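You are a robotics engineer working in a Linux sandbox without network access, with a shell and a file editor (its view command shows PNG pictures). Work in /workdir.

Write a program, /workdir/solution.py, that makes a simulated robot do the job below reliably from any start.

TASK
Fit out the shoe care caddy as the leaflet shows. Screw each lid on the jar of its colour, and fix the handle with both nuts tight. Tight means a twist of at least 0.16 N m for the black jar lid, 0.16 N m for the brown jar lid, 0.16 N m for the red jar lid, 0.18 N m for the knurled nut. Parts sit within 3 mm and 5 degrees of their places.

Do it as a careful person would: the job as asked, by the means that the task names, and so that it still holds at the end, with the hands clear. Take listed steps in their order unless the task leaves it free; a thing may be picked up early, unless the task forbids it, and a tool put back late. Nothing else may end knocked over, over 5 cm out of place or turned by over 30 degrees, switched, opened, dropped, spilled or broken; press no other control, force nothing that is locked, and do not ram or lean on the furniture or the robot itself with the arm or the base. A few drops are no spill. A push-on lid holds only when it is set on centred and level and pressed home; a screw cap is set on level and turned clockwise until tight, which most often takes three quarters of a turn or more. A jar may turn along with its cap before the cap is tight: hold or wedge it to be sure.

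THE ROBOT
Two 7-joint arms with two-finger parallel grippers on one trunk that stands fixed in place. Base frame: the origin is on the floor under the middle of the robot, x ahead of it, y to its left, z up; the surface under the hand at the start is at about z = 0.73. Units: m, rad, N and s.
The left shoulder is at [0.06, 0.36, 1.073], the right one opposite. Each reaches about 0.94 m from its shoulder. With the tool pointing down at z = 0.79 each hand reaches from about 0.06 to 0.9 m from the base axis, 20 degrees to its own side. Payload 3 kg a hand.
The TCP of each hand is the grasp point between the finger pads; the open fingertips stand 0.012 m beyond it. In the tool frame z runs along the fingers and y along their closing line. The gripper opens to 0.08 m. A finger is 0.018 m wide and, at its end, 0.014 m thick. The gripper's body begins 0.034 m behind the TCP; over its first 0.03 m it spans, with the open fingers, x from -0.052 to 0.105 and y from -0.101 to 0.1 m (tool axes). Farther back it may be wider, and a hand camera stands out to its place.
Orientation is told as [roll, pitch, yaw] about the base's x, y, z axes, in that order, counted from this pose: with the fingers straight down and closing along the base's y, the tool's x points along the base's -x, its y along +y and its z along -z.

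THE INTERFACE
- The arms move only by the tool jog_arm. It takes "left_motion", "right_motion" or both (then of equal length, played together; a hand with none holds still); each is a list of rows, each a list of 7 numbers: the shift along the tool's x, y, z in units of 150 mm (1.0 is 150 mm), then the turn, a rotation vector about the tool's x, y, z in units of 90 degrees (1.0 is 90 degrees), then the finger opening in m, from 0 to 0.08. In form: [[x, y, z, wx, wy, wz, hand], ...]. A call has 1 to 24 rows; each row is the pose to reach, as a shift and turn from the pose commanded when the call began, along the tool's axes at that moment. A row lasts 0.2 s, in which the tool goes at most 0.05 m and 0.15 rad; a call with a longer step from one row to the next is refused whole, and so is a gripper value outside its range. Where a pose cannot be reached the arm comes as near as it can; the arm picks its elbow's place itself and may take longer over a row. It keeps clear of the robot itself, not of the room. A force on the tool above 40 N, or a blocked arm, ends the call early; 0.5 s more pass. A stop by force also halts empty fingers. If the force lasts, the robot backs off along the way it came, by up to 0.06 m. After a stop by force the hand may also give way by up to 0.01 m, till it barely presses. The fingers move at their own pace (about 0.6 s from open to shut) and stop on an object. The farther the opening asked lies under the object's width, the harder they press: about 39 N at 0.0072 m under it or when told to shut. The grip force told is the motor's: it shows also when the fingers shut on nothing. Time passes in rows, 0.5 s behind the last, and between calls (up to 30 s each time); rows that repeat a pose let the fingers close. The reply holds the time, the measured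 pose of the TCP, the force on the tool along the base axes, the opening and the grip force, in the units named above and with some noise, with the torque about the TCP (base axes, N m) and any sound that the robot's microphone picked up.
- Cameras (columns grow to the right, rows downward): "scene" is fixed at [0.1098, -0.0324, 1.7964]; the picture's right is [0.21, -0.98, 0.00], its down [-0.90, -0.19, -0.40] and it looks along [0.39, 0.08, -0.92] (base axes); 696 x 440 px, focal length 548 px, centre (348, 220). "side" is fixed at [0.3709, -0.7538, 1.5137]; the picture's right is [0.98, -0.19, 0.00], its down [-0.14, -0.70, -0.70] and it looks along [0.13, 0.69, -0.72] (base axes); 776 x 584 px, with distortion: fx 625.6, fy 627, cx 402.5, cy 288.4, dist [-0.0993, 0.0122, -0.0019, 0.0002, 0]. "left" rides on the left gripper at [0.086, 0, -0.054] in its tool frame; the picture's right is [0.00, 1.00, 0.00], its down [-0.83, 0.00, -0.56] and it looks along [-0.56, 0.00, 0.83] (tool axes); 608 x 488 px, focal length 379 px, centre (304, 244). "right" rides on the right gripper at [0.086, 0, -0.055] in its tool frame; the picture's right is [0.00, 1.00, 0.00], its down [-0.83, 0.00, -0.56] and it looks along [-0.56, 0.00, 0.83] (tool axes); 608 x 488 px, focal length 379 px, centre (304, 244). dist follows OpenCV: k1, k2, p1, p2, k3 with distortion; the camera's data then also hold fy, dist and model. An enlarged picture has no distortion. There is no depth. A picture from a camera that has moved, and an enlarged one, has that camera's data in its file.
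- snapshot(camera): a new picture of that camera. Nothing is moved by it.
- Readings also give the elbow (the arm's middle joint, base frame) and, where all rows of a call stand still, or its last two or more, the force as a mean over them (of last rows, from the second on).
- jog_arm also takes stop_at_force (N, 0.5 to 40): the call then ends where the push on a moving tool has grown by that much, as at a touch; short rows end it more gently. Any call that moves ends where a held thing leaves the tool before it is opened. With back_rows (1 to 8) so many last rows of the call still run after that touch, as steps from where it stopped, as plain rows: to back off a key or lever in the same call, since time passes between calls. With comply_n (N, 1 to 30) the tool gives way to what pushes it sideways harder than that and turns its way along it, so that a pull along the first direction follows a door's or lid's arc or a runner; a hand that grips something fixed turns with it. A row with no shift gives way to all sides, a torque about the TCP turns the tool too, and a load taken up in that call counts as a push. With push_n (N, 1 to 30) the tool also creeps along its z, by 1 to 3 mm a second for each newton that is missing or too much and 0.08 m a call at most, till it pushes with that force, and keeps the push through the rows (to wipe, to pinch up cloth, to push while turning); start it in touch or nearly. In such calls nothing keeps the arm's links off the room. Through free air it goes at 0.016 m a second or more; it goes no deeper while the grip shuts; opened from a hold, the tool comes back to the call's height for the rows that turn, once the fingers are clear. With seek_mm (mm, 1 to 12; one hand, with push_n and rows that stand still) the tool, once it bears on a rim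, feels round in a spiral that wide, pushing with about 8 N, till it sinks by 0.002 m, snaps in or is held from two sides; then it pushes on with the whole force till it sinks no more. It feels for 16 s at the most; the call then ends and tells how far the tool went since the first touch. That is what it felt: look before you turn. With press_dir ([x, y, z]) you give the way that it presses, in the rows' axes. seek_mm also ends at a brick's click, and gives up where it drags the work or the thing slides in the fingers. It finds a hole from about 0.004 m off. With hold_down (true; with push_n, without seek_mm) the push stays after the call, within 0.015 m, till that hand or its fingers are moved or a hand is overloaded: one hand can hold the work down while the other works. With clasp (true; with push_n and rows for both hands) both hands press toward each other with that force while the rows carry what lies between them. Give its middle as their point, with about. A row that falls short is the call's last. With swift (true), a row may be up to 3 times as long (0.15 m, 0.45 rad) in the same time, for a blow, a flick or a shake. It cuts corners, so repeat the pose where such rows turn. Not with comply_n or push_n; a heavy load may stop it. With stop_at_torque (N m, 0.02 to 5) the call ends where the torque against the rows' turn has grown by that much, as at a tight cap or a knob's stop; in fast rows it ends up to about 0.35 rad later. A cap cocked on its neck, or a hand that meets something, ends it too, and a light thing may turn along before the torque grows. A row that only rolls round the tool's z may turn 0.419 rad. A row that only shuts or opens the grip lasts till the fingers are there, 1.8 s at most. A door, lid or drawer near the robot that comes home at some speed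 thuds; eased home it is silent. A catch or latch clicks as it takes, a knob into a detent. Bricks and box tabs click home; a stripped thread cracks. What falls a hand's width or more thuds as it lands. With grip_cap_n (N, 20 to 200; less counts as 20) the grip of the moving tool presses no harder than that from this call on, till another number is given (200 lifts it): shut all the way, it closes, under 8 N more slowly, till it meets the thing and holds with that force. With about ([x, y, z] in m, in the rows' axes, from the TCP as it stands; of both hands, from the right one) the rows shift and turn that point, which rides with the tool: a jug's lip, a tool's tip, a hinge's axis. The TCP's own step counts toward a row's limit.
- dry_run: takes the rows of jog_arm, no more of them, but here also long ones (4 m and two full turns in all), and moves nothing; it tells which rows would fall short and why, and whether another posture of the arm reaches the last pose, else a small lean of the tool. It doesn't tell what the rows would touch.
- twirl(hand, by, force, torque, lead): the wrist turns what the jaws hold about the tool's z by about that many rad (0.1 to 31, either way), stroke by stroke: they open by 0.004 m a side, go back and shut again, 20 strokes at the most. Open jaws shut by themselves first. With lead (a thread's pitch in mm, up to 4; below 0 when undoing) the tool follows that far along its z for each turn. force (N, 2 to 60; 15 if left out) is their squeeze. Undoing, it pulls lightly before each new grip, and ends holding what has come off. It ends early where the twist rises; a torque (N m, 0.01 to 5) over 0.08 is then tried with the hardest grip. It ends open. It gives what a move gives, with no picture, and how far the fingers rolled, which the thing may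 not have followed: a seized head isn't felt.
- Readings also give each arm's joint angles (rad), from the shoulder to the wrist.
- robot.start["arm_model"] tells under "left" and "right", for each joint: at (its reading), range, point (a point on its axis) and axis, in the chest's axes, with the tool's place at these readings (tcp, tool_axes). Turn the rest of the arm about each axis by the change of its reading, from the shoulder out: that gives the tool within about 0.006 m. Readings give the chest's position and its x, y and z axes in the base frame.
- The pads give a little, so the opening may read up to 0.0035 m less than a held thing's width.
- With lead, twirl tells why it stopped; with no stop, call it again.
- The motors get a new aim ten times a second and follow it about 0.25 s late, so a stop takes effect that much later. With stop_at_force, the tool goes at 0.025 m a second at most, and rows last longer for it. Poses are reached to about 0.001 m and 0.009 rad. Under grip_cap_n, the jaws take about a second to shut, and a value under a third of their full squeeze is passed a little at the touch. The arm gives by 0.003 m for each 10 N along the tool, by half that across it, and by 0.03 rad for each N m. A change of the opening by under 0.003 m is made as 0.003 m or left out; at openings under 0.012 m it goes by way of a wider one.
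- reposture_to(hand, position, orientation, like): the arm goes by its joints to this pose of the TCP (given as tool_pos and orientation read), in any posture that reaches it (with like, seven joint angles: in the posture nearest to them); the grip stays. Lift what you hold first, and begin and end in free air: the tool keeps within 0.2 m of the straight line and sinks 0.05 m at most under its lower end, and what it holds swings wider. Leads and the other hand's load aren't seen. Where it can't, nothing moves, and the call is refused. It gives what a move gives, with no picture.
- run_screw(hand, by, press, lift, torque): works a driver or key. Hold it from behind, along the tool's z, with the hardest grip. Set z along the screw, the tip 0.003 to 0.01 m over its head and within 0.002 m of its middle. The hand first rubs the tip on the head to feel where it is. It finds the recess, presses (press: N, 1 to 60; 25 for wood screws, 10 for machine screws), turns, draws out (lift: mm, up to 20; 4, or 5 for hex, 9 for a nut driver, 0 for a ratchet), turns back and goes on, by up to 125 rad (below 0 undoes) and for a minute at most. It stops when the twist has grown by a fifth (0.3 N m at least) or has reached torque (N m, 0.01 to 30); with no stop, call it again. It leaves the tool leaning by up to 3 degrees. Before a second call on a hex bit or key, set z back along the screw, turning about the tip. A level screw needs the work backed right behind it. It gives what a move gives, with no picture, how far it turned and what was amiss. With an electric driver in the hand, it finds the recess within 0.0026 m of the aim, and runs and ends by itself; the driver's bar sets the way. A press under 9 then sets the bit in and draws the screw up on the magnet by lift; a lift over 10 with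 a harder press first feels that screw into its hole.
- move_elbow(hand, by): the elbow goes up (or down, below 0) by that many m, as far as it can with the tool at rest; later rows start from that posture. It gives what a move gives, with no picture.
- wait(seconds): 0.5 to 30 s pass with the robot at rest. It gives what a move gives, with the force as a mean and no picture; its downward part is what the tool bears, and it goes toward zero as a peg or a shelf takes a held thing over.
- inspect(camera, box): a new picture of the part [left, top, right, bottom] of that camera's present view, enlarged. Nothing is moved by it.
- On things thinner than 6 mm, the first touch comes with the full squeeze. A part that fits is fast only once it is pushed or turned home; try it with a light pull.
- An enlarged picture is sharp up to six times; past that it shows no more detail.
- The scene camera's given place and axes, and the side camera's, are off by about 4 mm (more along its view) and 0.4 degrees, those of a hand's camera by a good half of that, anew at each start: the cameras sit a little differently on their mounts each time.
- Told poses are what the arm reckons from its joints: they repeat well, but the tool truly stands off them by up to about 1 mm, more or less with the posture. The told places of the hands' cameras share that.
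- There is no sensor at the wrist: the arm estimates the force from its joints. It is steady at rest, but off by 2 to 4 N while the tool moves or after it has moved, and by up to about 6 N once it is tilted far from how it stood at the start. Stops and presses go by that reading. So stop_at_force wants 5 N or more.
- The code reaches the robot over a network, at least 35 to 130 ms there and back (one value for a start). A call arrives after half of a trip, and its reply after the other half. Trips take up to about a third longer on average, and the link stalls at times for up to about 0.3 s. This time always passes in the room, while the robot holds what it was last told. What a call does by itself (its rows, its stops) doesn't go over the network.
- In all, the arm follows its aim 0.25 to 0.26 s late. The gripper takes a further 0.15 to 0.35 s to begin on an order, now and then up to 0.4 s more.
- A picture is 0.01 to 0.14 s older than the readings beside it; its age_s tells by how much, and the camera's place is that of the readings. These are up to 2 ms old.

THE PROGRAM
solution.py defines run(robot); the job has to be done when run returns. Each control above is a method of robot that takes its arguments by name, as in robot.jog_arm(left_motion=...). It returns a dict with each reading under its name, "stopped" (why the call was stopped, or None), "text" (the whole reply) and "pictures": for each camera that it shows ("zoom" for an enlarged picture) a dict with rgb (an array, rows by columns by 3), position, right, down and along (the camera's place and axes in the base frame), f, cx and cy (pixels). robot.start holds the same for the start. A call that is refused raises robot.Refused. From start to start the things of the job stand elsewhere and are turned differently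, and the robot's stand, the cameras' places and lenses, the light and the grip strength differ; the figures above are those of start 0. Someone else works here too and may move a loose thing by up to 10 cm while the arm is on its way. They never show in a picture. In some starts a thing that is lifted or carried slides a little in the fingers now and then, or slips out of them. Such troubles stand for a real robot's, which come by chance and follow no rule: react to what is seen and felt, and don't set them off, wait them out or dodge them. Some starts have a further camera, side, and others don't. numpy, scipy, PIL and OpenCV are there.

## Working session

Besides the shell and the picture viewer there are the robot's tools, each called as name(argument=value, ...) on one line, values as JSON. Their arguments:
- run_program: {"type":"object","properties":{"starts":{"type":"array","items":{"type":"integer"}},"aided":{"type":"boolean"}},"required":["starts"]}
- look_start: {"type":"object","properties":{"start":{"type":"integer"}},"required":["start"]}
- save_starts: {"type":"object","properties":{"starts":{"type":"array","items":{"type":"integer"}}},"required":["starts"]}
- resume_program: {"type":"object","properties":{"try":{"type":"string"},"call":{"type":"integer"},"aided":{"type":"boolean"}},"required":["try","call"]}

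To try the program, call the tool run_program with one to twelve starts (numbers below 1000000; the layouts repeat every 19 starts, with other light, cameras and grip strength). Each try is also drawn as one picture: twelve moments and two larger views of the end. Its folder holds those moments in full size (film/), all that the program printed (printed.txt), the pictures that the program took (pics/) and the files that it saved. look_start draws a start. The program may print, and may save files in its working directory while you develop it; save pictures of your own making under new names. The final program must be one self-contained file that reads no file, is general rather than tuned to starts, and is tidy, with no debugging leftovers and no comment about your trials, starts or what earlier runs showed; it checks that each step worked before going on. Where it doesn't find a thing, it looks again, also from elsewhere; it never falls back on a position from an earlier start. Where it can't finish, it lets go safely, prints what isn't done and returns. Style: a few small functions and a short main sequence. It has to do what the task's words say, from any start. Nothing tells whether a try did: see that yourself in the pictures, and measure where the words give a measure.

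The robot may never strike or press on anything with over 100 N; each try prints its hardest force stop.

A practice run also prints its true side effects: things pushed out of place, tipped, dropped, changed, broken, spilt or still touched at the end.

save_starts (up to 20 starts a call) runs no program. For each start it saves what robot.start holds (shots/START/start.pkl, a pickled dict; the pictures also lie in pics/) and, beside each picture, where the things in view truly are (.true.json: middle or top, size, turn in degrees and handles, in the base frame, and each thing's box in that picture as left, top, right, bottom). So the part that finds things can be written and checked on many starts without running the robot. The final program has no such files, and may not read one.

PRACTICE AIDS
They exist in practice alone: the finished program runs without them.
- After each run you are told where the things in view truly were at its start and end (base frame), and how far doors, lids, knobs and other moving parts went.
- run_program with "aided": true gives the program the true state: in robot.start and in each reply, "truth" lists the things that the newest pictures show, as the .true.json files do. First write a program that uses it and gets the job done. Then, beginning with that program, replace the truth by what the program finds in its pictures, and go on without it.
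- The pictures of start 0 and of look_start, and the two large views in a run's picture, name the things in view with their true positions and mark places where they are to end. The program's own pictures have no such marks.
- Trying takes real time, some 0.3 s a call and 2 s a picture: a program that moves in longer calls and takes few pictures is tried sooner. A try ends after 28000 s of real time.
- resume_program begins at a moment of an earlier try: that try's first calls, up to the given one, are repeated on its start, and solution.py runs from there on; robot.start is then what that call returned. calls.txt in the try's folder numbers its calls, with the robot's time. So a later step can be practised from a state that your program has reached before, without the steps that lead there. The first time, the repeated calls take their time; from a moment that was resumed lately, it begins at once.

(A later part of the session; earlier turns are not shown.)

```bash
cd /workdir && cat dev/geo.py dev/ba.py dev/grid.py dev/sheet.py dev/fing.py; ls dev/ba_caddy*; cat truth_all.txt | head -60
```

```text
import json, numpy as np, cv2
from PIL import Image
def load(path):
    path=path[:-4] if path.endswith('.png') else path
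    c=json.load(open(path+'.json'))
    for k in ('position','right','down','along'): c[k]=np.array(c[k])
    c['rgb']=np.array(Image.open(path+'.png').convert('RGB'))
    return c
def ray(c,u,v):
    d=c['along']+(u-c['cx'])/c['f']*c['right']+(v-c['cy'])/c.get('fy',c['f'])*c['down']
    return d/np.linalg.norm(d)
def at_z(c,u,v,z):
    d=ray(c,u,v); return c['position']+d*(z-c['position'][2])/d[2]
def proj(c,P):
    d=np.asarray(P)-c['position']; z=d@c['along']
    return np.stack([c['cx']+c['f']*(d@c['right'])/z, c['cy']+c['f']*(d@c['down'])/z],-1)
def tri(obs):
    A=np.zeros((3,3)); b=np.zeros(3)
    for c,u,v in obs:
        d=ray(c,u,v); M=np.eye(3)-np.outer(d,d); A+=M; b+=M@c['position']
    return np.linalg.solve(A,b)
from geo import *
import glob
from scipy.optimize import least_squares
from scipy.spatial.transform import Rotation as Rot
from scipy.ndimage import map_coordinates, gaussian_filter
np.set_printoptions(precision=4,suppress=True,linewidth=150)
def corr(c,e):
    A=np.stack([c['right'],c['down'],c['along']],1); U,_,V=np.linalg.svd(A); A=U@V
    B=A@Rot.from_rotvec(e[3:6]).as_matrix(); d=dict(c)
    d['position']=c['position']+A@e[:3]; d['right'],d['down'],d['along']=B.T
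    return d
def hidden(P,eye,boxes):
    out=np.zeros(len(P),bool); d=eye-P
    for lo,hi in boxes:
        lo=np.array(lo)+3e-4; hi=np.array(hi)-3e-4
        with np.errstate(all='ignore'):
            a=(lo-P)/d; b=(hi-P)/d
        t0=np.minimum(a,b).max(1); t1=np.maximum(a,b).min(1)
        out|=(t0<t1)&(t1>0)
    return out
def search(c,uv,n,rng):
    if 'sm' not in c: c['sm']=cv2.GaussianBlur(c['rgb'].astype(np.float32),(0,0),0.8)
    s=np.arange(-rng-1,rng+1.01,0.5)
    q=(uv[:,None]+s[None,:,None]*n[:,None]-0.5).astype(np.float32)
    t=np.stack([-n[:,1],n[:,0]],1).astype(np.float32)
    pr=sum(cv2.remap(c['sm'],(q+k*t[:,None])[...,0].copy(),(q+k*t[:,None])[...,1].copy(),cv2.INTER_CUBIC) for k in(-1.5,0,1.5))/3
    g=np.linalg.norm(pr[:,2:]-pr[:,:-2],axis=2); s=s[1:-1]
    k=np.argmax(g[:,1:-1],1)+1; i=np.arange(len(k))
    a,b,cc=g[i,k-1],g[i,k],g[i,k+1]
    ok=(b>=a)&(b>=cc)&(b>3)
    off=s[k]+0.25*(a-cc)/np.minimum(a-2*b+cc,-1e-6)
    return off,ok,b
def sample(segs,n_per):
    P=[];T=[]
    for (a,b),n in zip(segs,n_per):
        a=np.array(a);b=np.array(b); t=(np.arange(n)+0.5)/n
        P.append(a+t[:,None]*(b-a)); T.append(np.tile((b-a)/np.linalg.norm(b-a),(n,1)))
    return np.concatenate(P),np.concatenate(T)
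def bundle(cams,model,par,free,ranges,verbose=True,e0=None,fit_cam=True,step=0.003):
    par=dict(par); e=np.zeros(6) if e0 is None else e0.copy()
    segs,_=model(par); npts=[max(2,int(np.linalg.norm(np.subtract(a,b))/step)) for a,b in segs]
    def world(p):
        segs,boxes=model(p); P,T=sample(segs,npts); R=Rot.from_euler('z',p['yaw']).as_matrix(); o=np.array([p['x'],p['y'],p['z']])
        return P,T,R,o,boxes
    for rng in ranges:
        P,T,R,o,boxes=world(par); obs=[]
        for c in cams:
            d=corr(c,e); W=P@R.T+o; uv=proj(d,W); t=proj(d,W+1e-4*T@R.T)-uv; t/=np.linalg.norm(t,axis=1)[:,None]; n=np.stack([-t[:,1],t[:,0]],1)
            H,Wd=c['rgb'].shape[:2]
            vis=~hidden(P,R.T@(d['position']-o),boxes)&(uv[:,0]>8)&(uv[:,1]>8)&(uv[:,0]<Wd-8)&(uv[:,1]<H-8)
            v0=(uv[:,1]-c['cy'])/c['f']*379.3+244; u0=(uv[:,0]-c['cx'])/c['f']*379.3
            vis&=~((v0>345)&(abs(u0)>135))
            idx=np.where(vis)[0]
            if not len(idx): obs.append((idx,uv[idx],n[idx])); continue
            r=max(1.5,rng*c['f']/0.35)
            off,ok,g=search(c,uv[idx],n[idx],r)
            obs.append((idx[ok],(uv[idx]+off[:,None]*n[idx])[ok],n[idx][ok]))
        def res(x):
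            p=dict(par); p.update(zip(free,x[6:])); P,T,R,o,_=world(p); W=P@R.T+o
            ee=x[:6] if fit_cam else e
            return np.concatenate([((proj(corr(c,ee),W[i])-q)*n).sum(1) for c,(i,q,n) in zip(cams,obs)]+[x[:6]/0.01])
        s=least_squares(res,np.r_[e,[par[k] for k in free]],loss='soft_l1',f_scale=0.3,x_scale=1e-3,diff_step=None)
        if fit_cam: e=s.x[:6]
        par.update(zip(free,s.x[6:]))
        if verbose: print(rng,'n',len(s.fun),'med',np.median(abs(s.fun)).round(3),'e',e*1000)
    k=0
    for c,(i,q,n) in zip(cams,obs):
        if verbose and len(i): print(len(i),np.median(abs(s.fun[k:k+len(i)])).round(2),end='; ')
        k+=len(i)
    return par,e,world
def overlay(c,e,par,world,out):
    P,T,R,o,boxes=world(par); d=corr(c,e); uv=proj(d,P@R.T+o)[~hidden(P,R.T@(d['position']-o),boxes)]
    im=cv2.resize(c['rgb'],None,fx=2,fy=2,interpolation=cv2.INTER_CUBIC); im=(255*(im/255.)**0.6).astype(np.uint8)
    for u,v in uv: cv2.circle(im,(int((2*u-.5)*16),int((2*v-.5)*16)),16,(0,255,255),-1,cv2.LINE_AA,4)
    Image.fromarray(im).save(out)
import sys
from geo import *
def plane_view(c,o,ex,ey,xr,yr,res):
    xs=np.arange(xr[0],xr[1],res); ys=np.arange(yr[0],yr[1],res)
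    P=np.array(o)+xs[None,:,None]*np.array(ex)+ys[:,None,None]*np.array(ey)
    uv=(proj(c,P)-0.5).astype(np.float32)
    im=cv2.remap(c['rgb'],uv[...,0],uv[...,1],cv2.INTER_CUBIC)
    return im
def ticks(im,xr,yr,res,step=0.01):
    im=im.copy()
    for x in np.arange(np.ceil(xr[0]/step)*step,xr[1],step):
        u=int(round((x-xr[0])/res)); im[::3,min(u,im.shape[1]-1)]=(0,255,255); cv2.putText(im,f'{x*1000:.0f}',(u+1,10),0,0.33,(255,255,0))
    for y in np.arange(np.ceil(yr[0]/step)*step,yr[1],step):
        v=int(round((y-yr[0])/res)); im[min(v,im.shape[0]-1),::3]=(0,255,255); cv2.putText(im,f'{y*1000:.0f}',(0,v-1),0,0.33,(255,255,0))
    return im
import sys
from PIL import Image, ImageDraw
def sheet(files, out, cols=2, scale=1.0):
    ims=[Image.open(f).convert('RGB') for f in files]
    w=max(i.width for i in ims); h=max(i.height for i in ims)
    W=Image.new('RGB',(w*cols,h*((len(ims)+cols-1)//cols)))
    for k,i in enumerate(ims):
        W.paste(i,(w*(k%cols),h*(k//cols)))
        ImageDraw.Draw(W).text((w*(k%cols)+3,h*(k//cols)+3),'/'.join(files[k].split('/')[-3:]),fill=(0,255,255))
    if scale!=1: W=W.resize((int(W.width*scale),int(W.height*scale)),Image.LANCZOS)
    W.save(out)
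if __name__=='__main__':
    sheet(sys.argv[4:], sys.argv[1], int(sys.argv[2]), float(sys.argv[3]))
from ba import *
from grid import *
import pickle
src=open('ba_caddy.py').read(); exec(src[src.index('def model'):src.index('par=dict')])
E=pickle.load(open('e_cal.pkl','rb')); rows=[]
for s in (0,1,5,10):
    log,truth=pickle.load(open(f'../runs/005_start{s}/cal.pkl','rb')); ld=truth[0]['centre']; row=[]
    for side in ('right','left'):
        cams=[l[2] for l in log if l[0]==side and l[1]=='caddy']
        par=dict(x=ld[0]+.127,y=ld[1],z=.7412,yaw=0,X=.07125,Y=.15125,Xi=.0626,Yi=.1355,H=.040,F=.008,Pw=.01505,PH=.118,Qx=.0073,Q0=.0308,Q1=.0352,QH=.0395)
        p,e,world=bundle(cams,model,par,['x','y','z','yaw'],[0.002,0.0012,0.001],e0=E[s,side],verbose=False,step=0.005)
        l=[l for l in log if l[0]==side and l[1]=='fingers'][-1]; c=corr(l[2],e); T=l[3]
        xr,yr=(-.026,.026),(-.018,.012)
        im=plane_view(c,T[:3,3]+.009*T[:3,0],T[:3,1],-T[:3,2],xr,yr,.00008); im=(255*(im/255.)**0.5).astype(np.uint8)
        row.append(ticks(im,xr,yr,.00008,.004))
        if s==0 and side=='right':
            ims=[]
            for f in ('004','005'):
                cc=corr(load(f'../runs/004_start0/pics/{f}_zoom'),e); q,_,_=bundle([cc],model,p,['x','y','z','yaw'],[0.003,0.0012,0.001],fit_cam=False,verbose=False)
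                R=Rot.from_euler('z',q['yaw']).as_matrix(); o=np.array([q['x'],q['y'],q['z']+.038])
                for xr,yr in ((((-.08,.01),(-.075,-.05)),((-.155,-.11),(-.01,.015))) if f=='004' else (((-.01,.08),(-.075,-.05)),((.11,.155),(-.01,.015)))):
                    im=plane_view(cc,o,R[:,1],R[:,0],xr,yr,.0001); ims.append(ticks((255*(im/255.)**0.5).astype(np.uint8),xr,yr,.0001,.004))
            Image.fromarray(np.vstack([np.hstack(ims[:2])[:,:1349],np.hstack(ims[2:])[:,:1349]])).save('../pics/b.png')
    rows.append(np.hstack(row))
Image.fromarray(np.vstack(rows)).save('../pics/a.png')
dev/ba_caddy.py
dev/ba_caddy2.py
dev/ba_caddy3.py
--- 0
   black cream dauber [0.388, -0.234, 0.789] [0.023, 0.023, 0.096] -90.0 0 [0.741, 0.837] {}
   black cream jar [0.621, 0.393, 0.763] [0.055, 0.055, 0.05] 10.0 24 [0.727, 0.798] {}
   black jar lid [0.655, 0.239, 0.748] [0.056, 0.056, 0.014] -113.0 0 [0.741, 0.755] {}
   brown cream dauber [0.388, -0.289, 0.789] [0.023, 0.023, 0.096] -90.0 0 [0.741, 0.837] {}
   brown cream jar [0.527, 0.347, 0.766] [0.055, 0.055, 0.05] -124.0 0 [0.741, 0.79] {}
   brown jar lid [0.538, 0.236, 0.748] [0.056, 0.056, 0.014] -90.0 0 [0.741, 0.755] {}
   caddy handle [0.385, -0.009, 0.748] [0.311, 0.026, 0.014] -90.0 0 [0.741, 0.755] {}
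   dauber block [0.558, -0.254, 0.763] [0.094, 0.048, 0.044] -90.0 0 [0.741, 0.785] {}
   horsehair brush [0.591, -0.391, 0.763] [0.156, 0.048, 0.045] -175.0 0 [0.741, 0.786] {}
   long divider [0.441, -0.009, 0.763] [0.27, 0.009, 0.044] -90.0 0 [0.741, 0.785] {}
   red cream dauber [0.388, -0.344, 0.789] [0.023, 0.023, 0.096] -90.0 0 [0.741, 0.837] {}
   red cream jar [0.375, 0.398, 0.762] [0.055, 0.055, 0.05] -29.0 19 [0.726, 0.797] {}
   shine sponge [0.724, -0.301, 0.754] [0.056, 0.056, 0.048] 131.0 0 [0.73, 0.778] {}
   short divider [0.473, -0.298, 0.763] [0.005, 0.063, 0.044] -90.0 0 [0.741, 0.785] {}
   short divider [0.473, -0.256, 0.763] [0.005, 0.063, 0.044] -90.0 0 [0.741, 0.785] {}
   short divider [0.473, -0.214, 0.763] [0.005, 0.063, 0.044] -90.0 0 [0.741, 0.785] {}
--- 1
   black cream dauber [0.388, -0.284, 0.789] [0.023, 0.023, 0.096] -90.0 0 [0.741, 0.837] {}
   black cream jar [0.63, 0.348, 0.761] [0.055, 0.055, 0.05] -96.0 18 [0.728, 0.794] {}
   black jar lid [0.667, 0.205, 0.748] [0.056, 0.056, 0.014] -173.0 0 [0.741, 0.755] {}
   brown cream dauber [0.388, -0.339, 0.789] [0.023, 0.023, 0.096] -90.0 0 [0.741, 0.837] {}
   brown cream jar [0.538, 0.286, 0.766] [0.055, 0.055, 0.05] -90.0 0 [0.741, 0.79] {}
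   brown jar lid [0.528, 0.159, 0.748] [0.056, 0.056, 0.014] -105.0 0 [0.741, 0.755] {}
   caddy handle [0.385, -0.059, 0.748] [0.311, 0.026, 0.014] -90.0 0 [0.741, 0.755] {}
   dauber block [0.558, -0.304, 0.763] [0.094, 0.048, 0.044] -90.0 0 [0.741, 0.785] {}
   horsehair brush [0.573, -0.411, 0.763] [0.156, 0.048, 0.045] 0.0 0 [0.741, 0.786] {}
   long divider [0.441, -0.059, 0.763] [0.27, 0.009, 0.044] -90.0 0 [0.741, 0.785] {}
   red cream dauber [0.388, -0.394, 0.789] [0.023, 0.023, 0.096] -90.0 0 [0.741, 0.837] {}
   red cream jar [0.436, 0.271, 0.766] [0.055, 0.055, 0.05] -80.0 0 [0.741, 0.79] {}
   shine sponge [0.701, -0.067, 0.76] [0.056, 0.056, 0.048] 63.0 18 [0.729, 0.792] {}
   short divider [0.473, -0.348, 0.763] [0.005, 0.063, 0.044] -90.0 0 [0.741, 0.785] {}
   short divider [0.473, -0.306, 0.763] [0.005, 0.063, 0.044] -90.0 0 [0.741, 0.785] {}
   short divider [0.473, -0.264, 0.763] [0.005, 0.063, 0.044] -90.0 0 [0.741, 0.785] {}
--- 2
   black cream dauber [0.338, -0.184, 0.789] [0.023, 0.023, 0.096] -90.0 0 [0.741, 0.837] {}
   black cream jar [0.649, 0.39, 0.76] [0.055, 0.055, 0.05] -2.0 14 [0.729, 0.791] {}
   black jar lid [0.626, 0.274, 0.747] [0.056, 0.056, 0.014] -95.0 23 [0.729, 0.765] {}
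   brown cream dauber [0.338, -0.239, 0.789] [0.023, 0.023, 0.096] -90.0 0 [0.741, 0.837] {}
   brown cream jar [0.476, 0.407, 0.766] [0.055, 0.055, 0.05] -166.0 0 [0.741, 0.79] {}
   brown jar lid [0.515, 0.263, 0.748] [0.056, 0.056, 0.014] -172.0 0 [0.741, 0.755] {}
   caddy handle [0.335, 0.041, 0.748] [0.311, 0.026, 0.014] -90.0 0 [0.741, 0.755] {}
   dauber block [0.592, -0.16, 0.763] [0.094, 0.048, 0.044] -170.0 0 [0.741, 0.785] {}
   horsehair brush [0.573, -0.299, 0.763] [0.156, 0.048, 0.045] 127.0 0 [0.741, 0.786] {}
   long divider [0.391, 0.041, 0.763] [0.27, 0.009, 0.044] -90.0 0 [0.741, 0.785] {}
   red cream dauber [0.338, -0.294, 0.789] [0.023, 0.023, 0.096] -90.0 0 [0.741, 0.837] {}
   red cream jar [0.379, 0.365, 0.766] [0.055, 0.055, 0.05] -4.0 0 [0.741, 0.79] {}
   shine sponge [0.677, -0.058, 0.754] [0.056, 0.056, 0.048] 63.0 0 [0.73, 0.778] {}
   short divider [0.423, -0.248, 0.763] [0.005, 0.063, 0.044] -90.0 0 [0.741, 0.785] {}
   short divider [0.423, -0.206, 0.763] [0.005, 0.063, 0.044] -90.0 0 [0.741, 0.785] {}
   short divider [0.423, -0.164, 0.763] [0.005, 0.063, 0.044] -90.0 0 [0.741, 0.785] {}
--- 3
   black cream dauber [0.338, -0.334, 0.789] [0.023, 0.023, 0.096] -90.0 0 [0.741, 0.837] {}
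   black cream jar [0.619, 0.297, 0.762] [0.055, 0.055, 0.05] -5.0 19 [0.729, 0.795] {}
   black jar lid [0.631, 0.173, 0.746] [0.056, 0.056, 0.014] 179.0 19 [0.73, 0.762] {}
   brown cream dauber [0.338, -0.389, 0.789] [0.023, 0.023, 0.096] -90.0 0 [0.741, 0.837] {}
   brown cream jar [0.466, 0.296, 0.762] [0.055, 0.055, 0.05] -117.0 20 [0.726, 0.798] {}
   brown jar lid [0.488, 0.136, 0.748] [0.056, 0.056, 0.014] -90.0 0 [0.741, 0.755] {}
   caddy handle [0.314, -0.122, 0.748] [0.311, 0.026, 0.014] -88.0 0 [0.741, 0.755] {}
   dauber block [0.513, -0.423, 0.763] [0.094, 0.048, 0.044] 85.0 0 [0.741, 0.785] {}
```

View /workdir/start0/pics/000_scene.png

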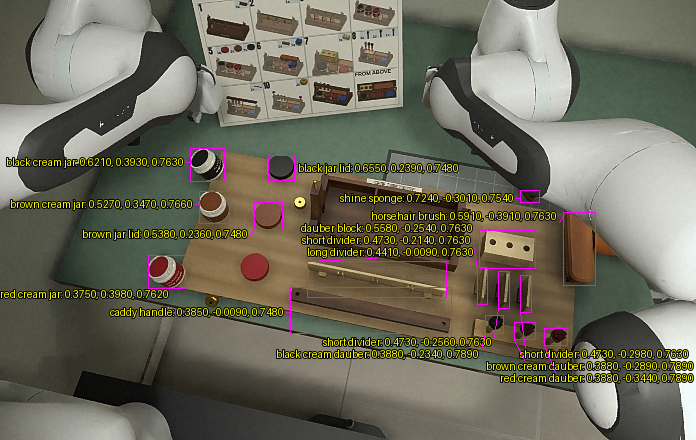

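```bash
cd /workdir && ls runs/003_start0/pics | grep png | tr '\n' ' '; echo; ls runs/004_start0/pics | grep png | tr '\n' ' '; echo; cat dev/ba_caddy.py; cat dev/mount2.py; cat runs/004_start0/calls.txt | head -30
```

```text
000_left.png 000_right.png 000_scene.png 000_side.png 004_scene.png 005_zoom.png 006_zoom.png 007_zoom.png 008_zoom.png 009_zoom.png 011_right.png 012_zoom.png 013_zoom.png 014_zoom.png 015_zoom.png 016_zoom.png 019_right.png 020_zoom.png 021_zoom.png 022_zoom.png 023_zoom.png 024_zoom.png 
000_left.png 000_right.png 000_scene.png 000_side.png 003_right.png 004_zoom.png 005_zoom.png 008_right.png 009_zoom.png 010_zoom.png 012_right.png 013_zoom.png 014_zoom.png 016_right.png 017_zoom.png 018_zoom.png 021_right.png 022_zoom.png 023_zoom.png 027_right.png 028_zoom.png 029_zoom.png 031_right.png 033_zoom.png 034_zoom.png 036_right.png 037_zoom.png 039_right.png 040_zoom.png 043_right.png 044_zoom.png 046_right.png 047_zoom.png 050_right.png 051_zoom.png 053_right.png 054_zoom.png 056_right.png 058_zoom.png 060_right.png 061_zoom.png 063_right.png 064_zoom.png 067_right.png 068_zoom.png 070_right.png 071_zoom.png 073_right.png 074_zoom.png 077_right.png 078_zoom.png 080_right.png 081_zoom.png 084_right.png 085_zoom.png 089_left.png 090_zoom.png 092_left.png 093_zoom.png 096_left.png 097_zoom.png 099_left.png 100_zoom.png 103_left.png 104_zoom.png 106_left.png 107_zoom.png 110_left.png 111_zoom.png 113_left.png 114_zoom.png 117_left.png 118_zoom.png 120_left.png 121_zoom.png 124_left.png 125_zoom.png 127_left.png 128_zoom.png 132_left.png 134_left.png 136_left.png 139_left.png 141_left.png 146_right.png 147_zoom.png 148_zoom.png 152_right.png 153_zoom.png 154_zoom.png 
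from ba import *
d='../runs/004_start0/pics/'
cams=[load(f) for f in sorted(glob.glob(d+'*.png')) if 3<=int(f.split('/')[-1][:3])<=34]
def model(p):
    g=type('G',(),p); S=[];B=[]
    for s in (-1,1):
        S+=[((s*g.X,-g.Y+.002,g.H),(s*g.X,g.Y-.002,g.H)),((s*g.Xi,-g.Yi+.002,g.H),(s*g.Xi,g.Yi-.002,g.H))]
        B+=[((min(s*g.X,s*g.Xi),-g.Y,0),(max(s*g.X,s*g.Xi),g.Y,g.H)),((-g.X,min(s*g.Y,s*g.Yi),0),(g.X,max(s*g.Y,s*g.Yi),g.H)),((-g.Pw,min(s*g.Y,s*g.Yi),0),(g.Pw,max(s*g.Y,s*g.Yi),g.PH)),((-0.03,min(s*g.Y,s*g.Yi),0),(0.03,max(s*g.Y,s*g.Yi),0.06))]
        S+=[((s*g.Xi,-g.Yi+.003,g.F),(s*g.Xi,g.Yi-.003,g.F))]
        for t in (-1,1):
            S+=[((t*.037,s*g.Y,g.H),(t*(g.X-.002),s*g.Y,g.H)),((t*.037,s*g.Yi,g.H),(t*(g.Xi-.002),s*g.Yi,g.H))]
            S+=[((t*.012,s*g.Yi,g.F),(t*(g.Xi-.003),s*g.Yi,g.F))]
            S+=[((t*g.Pw,s*(g.Yi+.002),g.PH),(t*g.Pw,s*(g.Y-.002),g.PH))]
            S+=[((t*.006,s*g.Y,g.PH),(t*(g.Pw-.001),s*g.Y,g.PH)),((t*.006,s*g.Yi,g.PH),(t*(g.Pw-.001),s*g.Yi,g.PH))]
    S+=[((g.Qx+.002,g.Q0,g.QH),(g.Xi-.002,g.Q0,g.QH)),((g.Qx+.002,g.Q1,g.QH),(g.Xi-.002,g.Q1,g.QH)),((g.Qx,g.Q0+.001,g.QH),(g.Qx,g.Q1-.001,g.QH))]
    B+=[((g.Qx,g.Q0,0),(g.Xi,g.Q1,g.QH))]
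    return S,B
par=dict(x=.5695,y=-.0085,z=.741,yaw=0,X=.072,Y=.1535,Xi=.063,Yi=.137,H=.037,F=.008,Pw=.016,PH=.117,Qx=.007,Q0=.032,Q1=.037,QH=.034)
free=[k for k in par if k!='z']
par,e,world=bundle(cams,model,par,free,[0.003,0.002,0.001,0.001,0.0007])
print({k:round(v*1000,2) for k,v in par.items()}); np.save('e_right0.npy',e)
overlay(cams[2],e,par,world,'../pics/a.png');overlay(cams[4],e,par,world,'../pics/b.png')
import pickle
exec(open('../src/a_arm.py').read())
np.set_printoptions(precision=2,suppress=True,linewidth=150)
for st in (10,5):
    log,truth=pickle.load(open(f'../runs/005_start{st}/cal.pkl','rb')); ld=truth[0]['centre']; x,y=ld[0]+.128,ld[1]
    for side,s in (('right',1),('left',-1)):
        L=[l for l in log if l[0]==side and l[1]=='caddy']; print(st,side)
        for l,(dx,dy,z,yaw,pitch) in zip(L,((-.05,0,1.0,0,0),(-.05,0,1.0,.7*s,0),(-.05,0,1.0,1.4*s,0),(-.05,0,1.0,-.7*s,0),(-.06,0,1.1,0,0),(-.03,0,.93,0,0),(-.03,-.1*s,.96,0,0),(-.03,.08*s,.96,0,0),(0.0,0,1.02,0,.5),(0,0,.93,1.57*s,0),(0,-.1*s,1.0,1.57*s,0),(0.03,0,1.0,3.14,0))):
            c=l[2]; g=np.array([x+dx,y+dy,z]); tc=c['position']-l[3][:3,:3]@[.086,0,-.0547]
            print('  reading-goal',(l[3][:3,3]-g)*1000,' camtcp-goal',(tc-g)*1000,' camtcp-reading',(tc-l[3][:3,3])*1000,c['age_s'])
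1 2.4 s jog_arm
2 4.1 s jog_arm
3 4.2 s snapshot
4 4.3 s inspect
5 4.3 s inspect
6 6.3 s jog_arm
7 6.3 s snapshot
8 6.4 s inspect
9 6.5 s inspect
10 7.7 s jog_arm
11 7.8 s snapshot
12 7.9 s inspect
13 8.0 s inspect
14 10.9 s jog_arm
15 11.0 s snapshot
16 11.1 s inspect
17 11.2 s inspect
18 12.6 s jog_arm
19 12.6 s snapshot
20 12.8 s inspect
21 12.8 s inspect
22 15.8 s jog_arm
23 19.7 s jog_arm
24 19.8 s snapshot
25 19.9 s inspect
26 20.0 s inspect
27 24.7 s jog_arm
28 24.8 s snapshot
29 24.9 s inspect
30 25.0 s inspect
```

```bash
cd /workdir && python3 dev/sheet.py pics/a.png 3 1 runs/003_start0/pics/0{11_right,12_zoom,13_zoom,14_zoom,15_zoom,16_zoom}.png; python3 dev/sheet.py pics/b.png 3 1 runs/004_start0/pics/0{03_right,04_zoom,05_zoom,27_right,28_zoom,29_zoom}.png
```

```text
(no output)
```

View /workdir/pics/a.png

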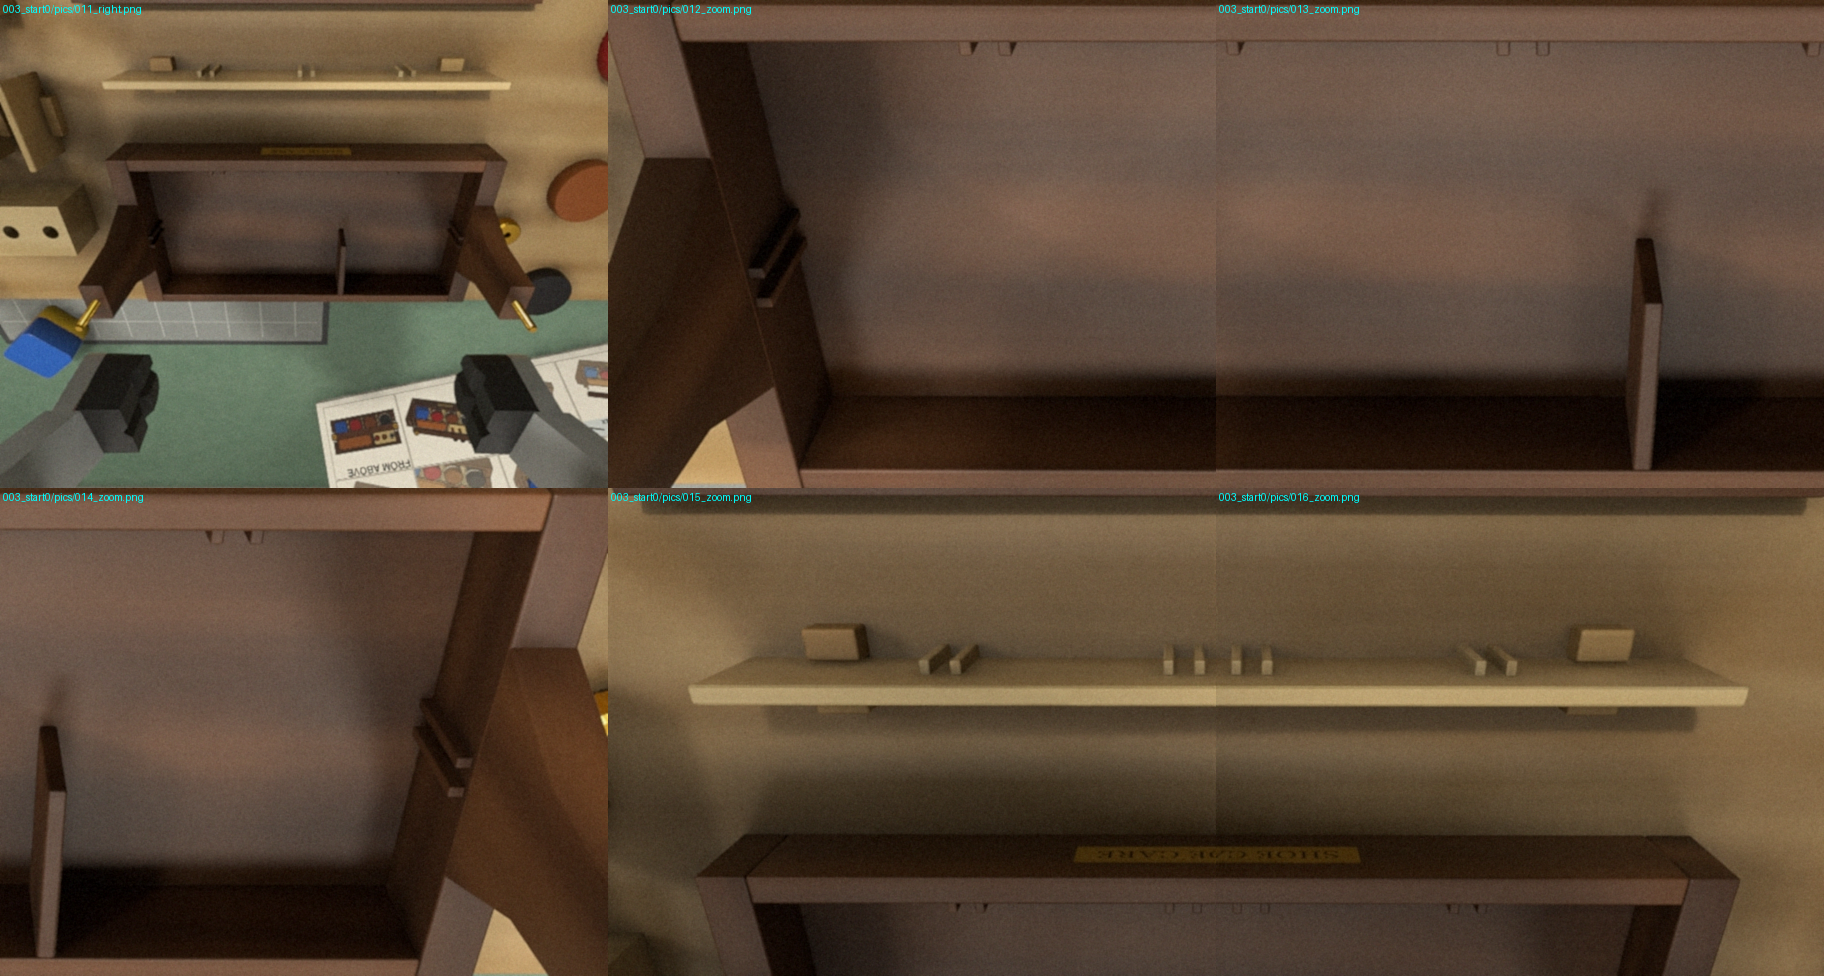

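View /workdir/pics/b.png

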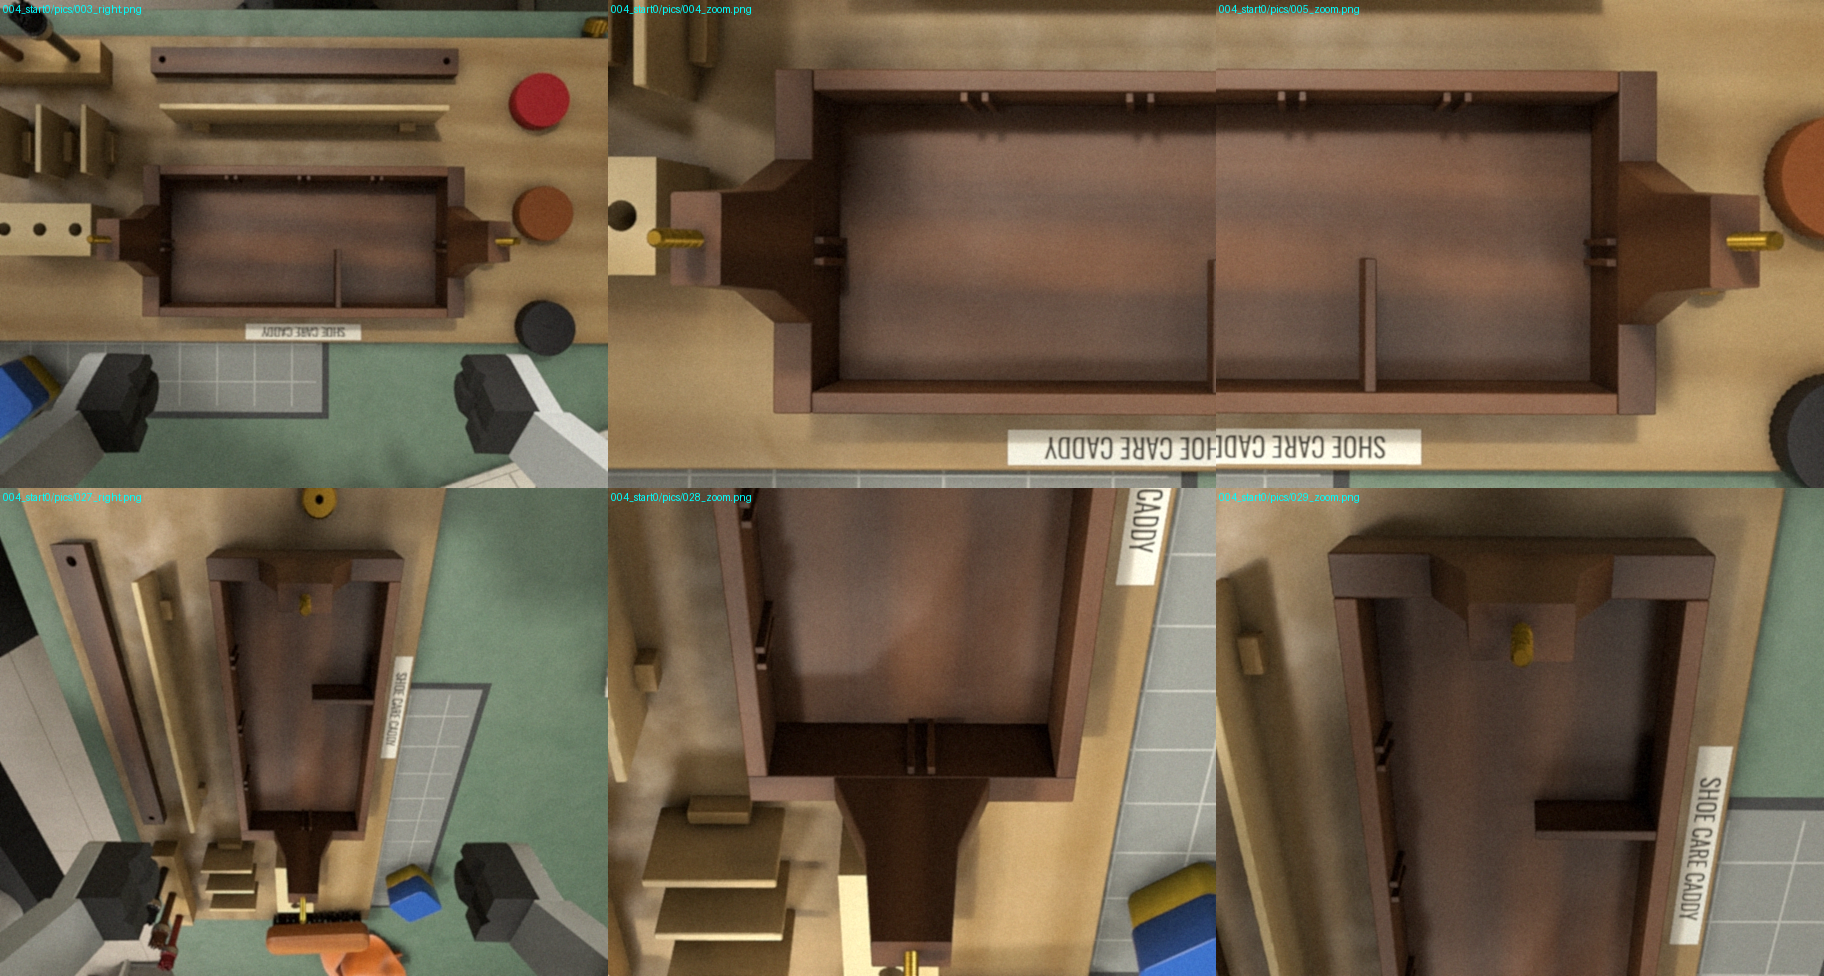

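```bash
cd /workdir && python3 dev/sheet.py pics/a.png 3 0.9 runs/003_start0/pics/0{19_right,20_zoom,21_zoom,22_zoom,23_zoom,24_zoom}.png; python3 dev/sheet.py pics/b.png 6 0.5 $(ls runs/004_start0/pics/*_zoom.png | awk -F/ '{n=substr($NF,1,3)+0; if(n>=37&&n<=128) print}')
```

```text
(no output)
```

View /workdir/pics/a.png

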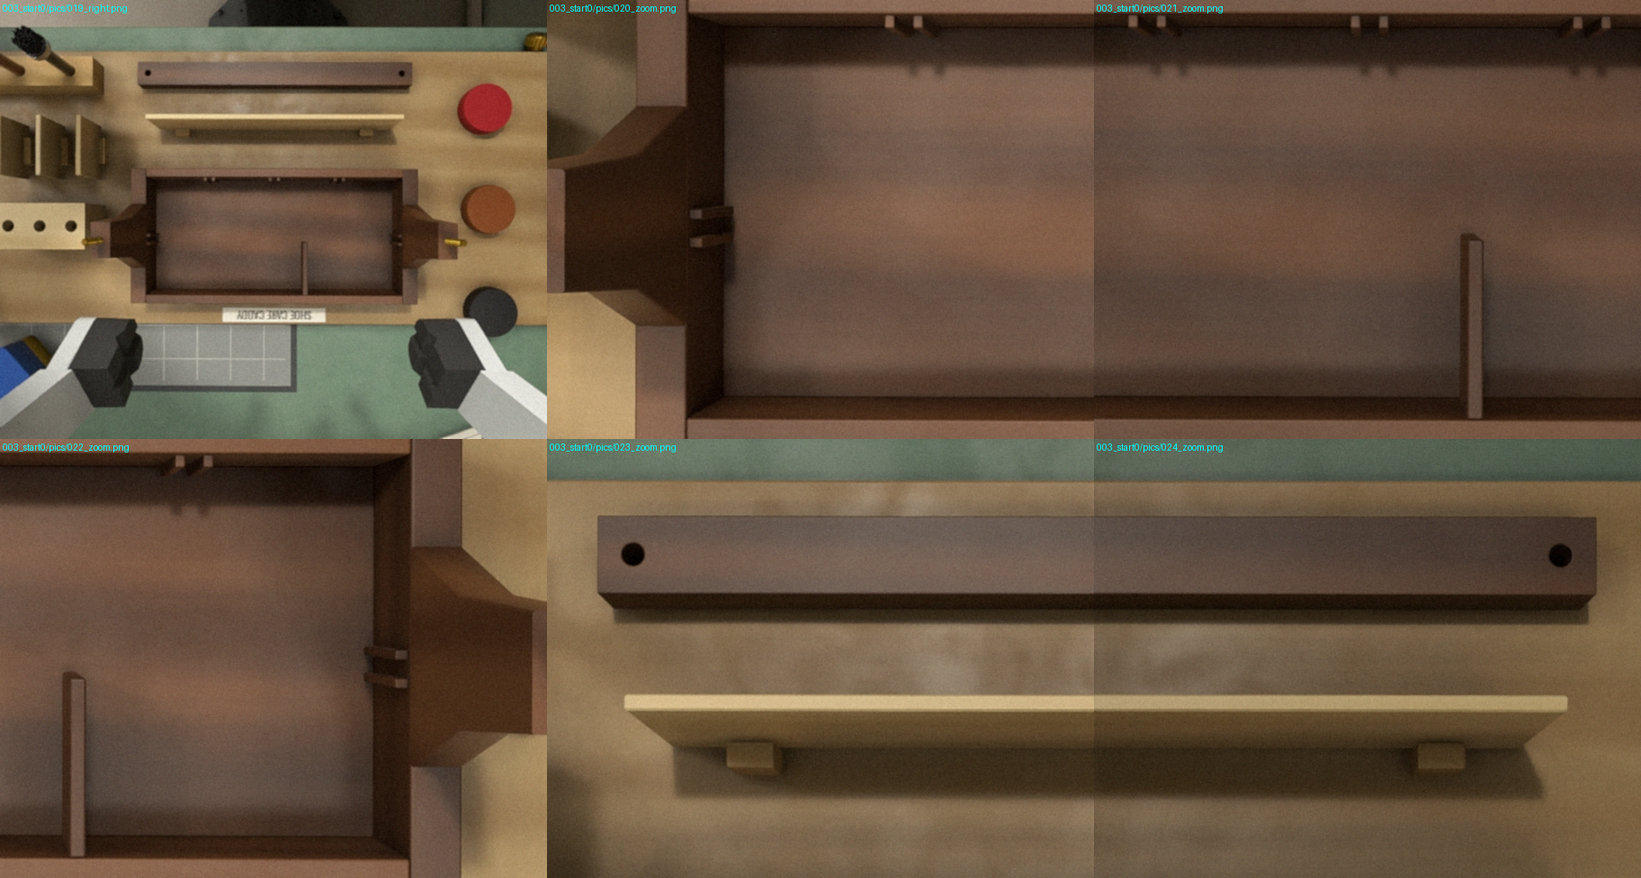

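View /workdir/pics/b.png

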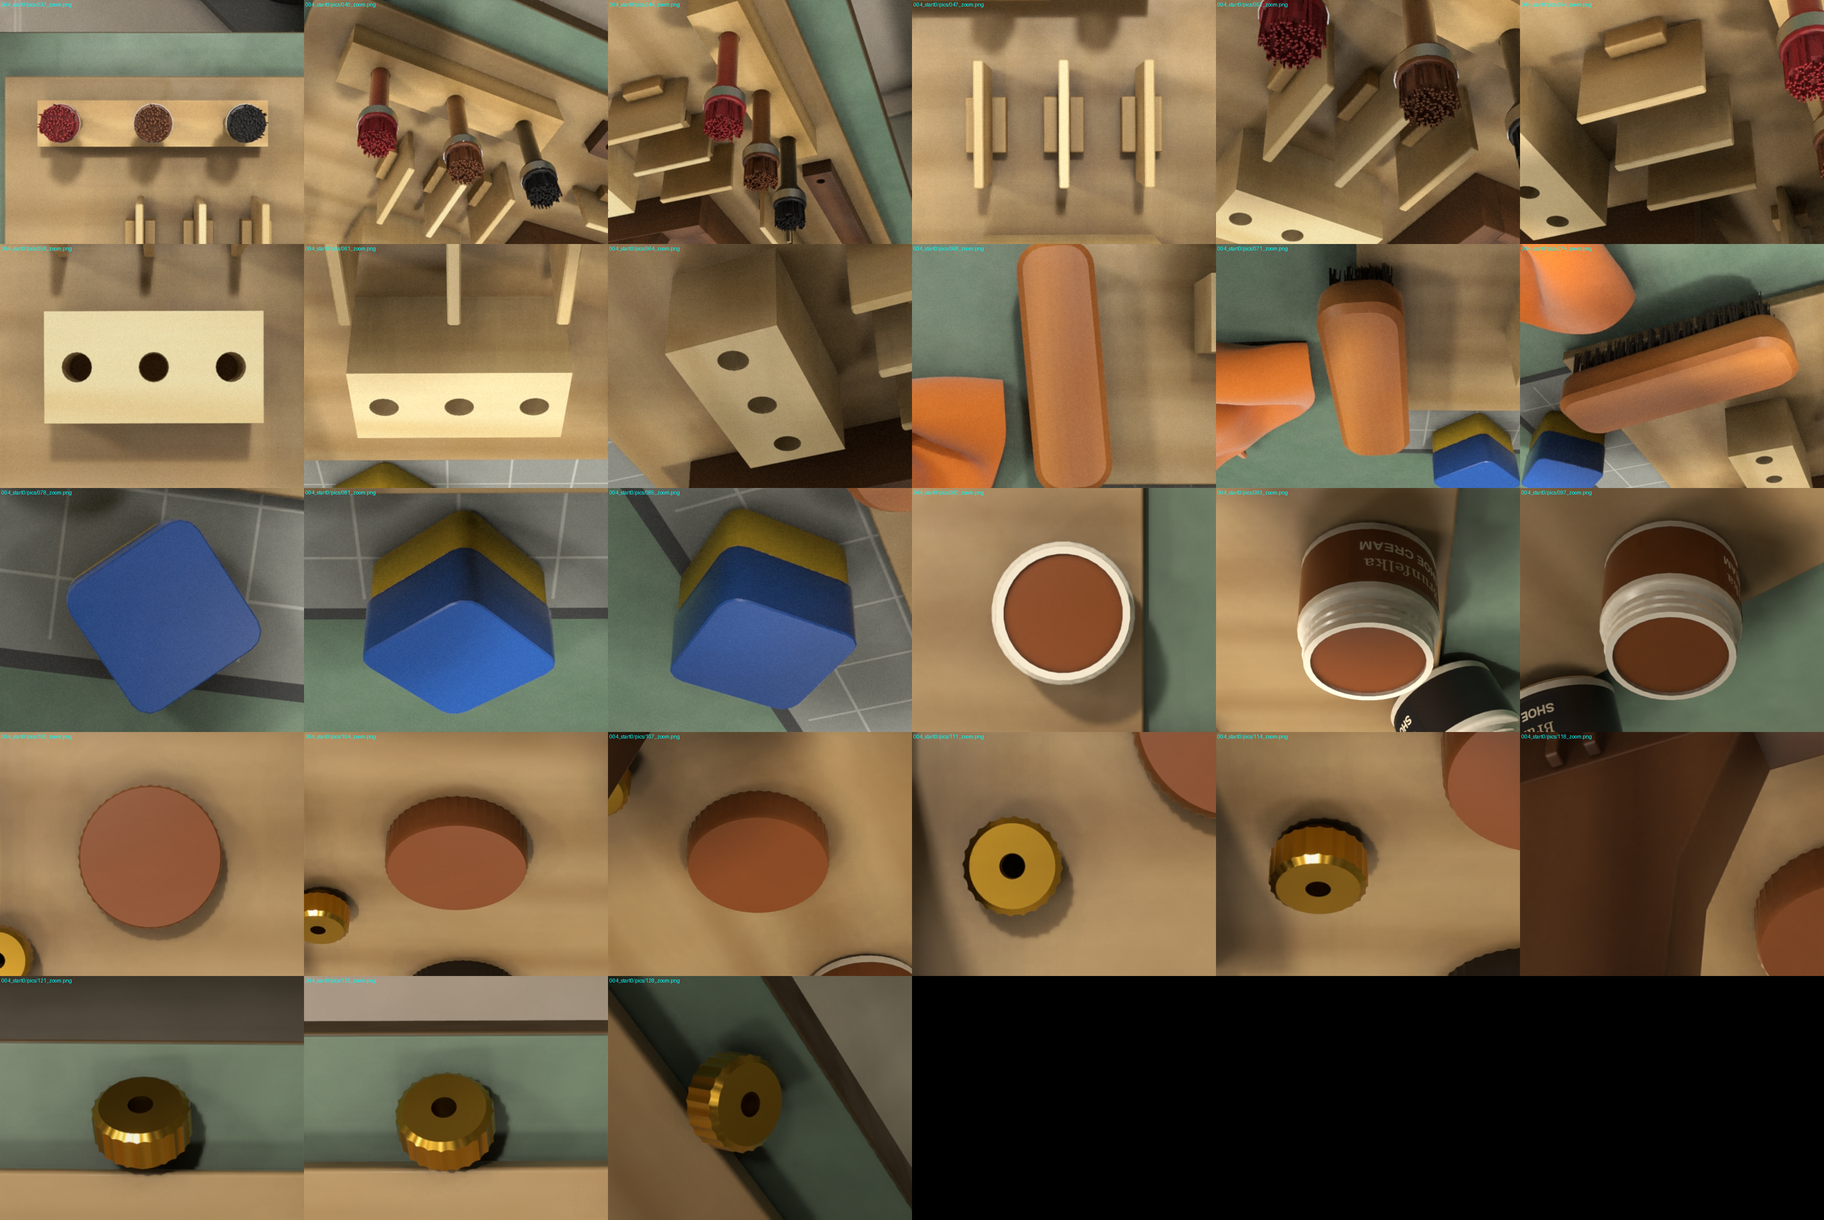

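```bash
cd /workdir && python3 dev/sheet.py pics/a.png 3 0.9 runs/003_start0/pics/0{04_scene,05_zoom,06_zoom,07_zoom,08_zoom,09_zoom}.png; python3 dev/sheet.py pics/b.png 4 0.68 $(for i in 1 2 3 4 5 6 7 8 9 10 11 12 13 14 15 16; do ls shots/$i/pics/*scene.png; done)
```

```text
(no output)
```

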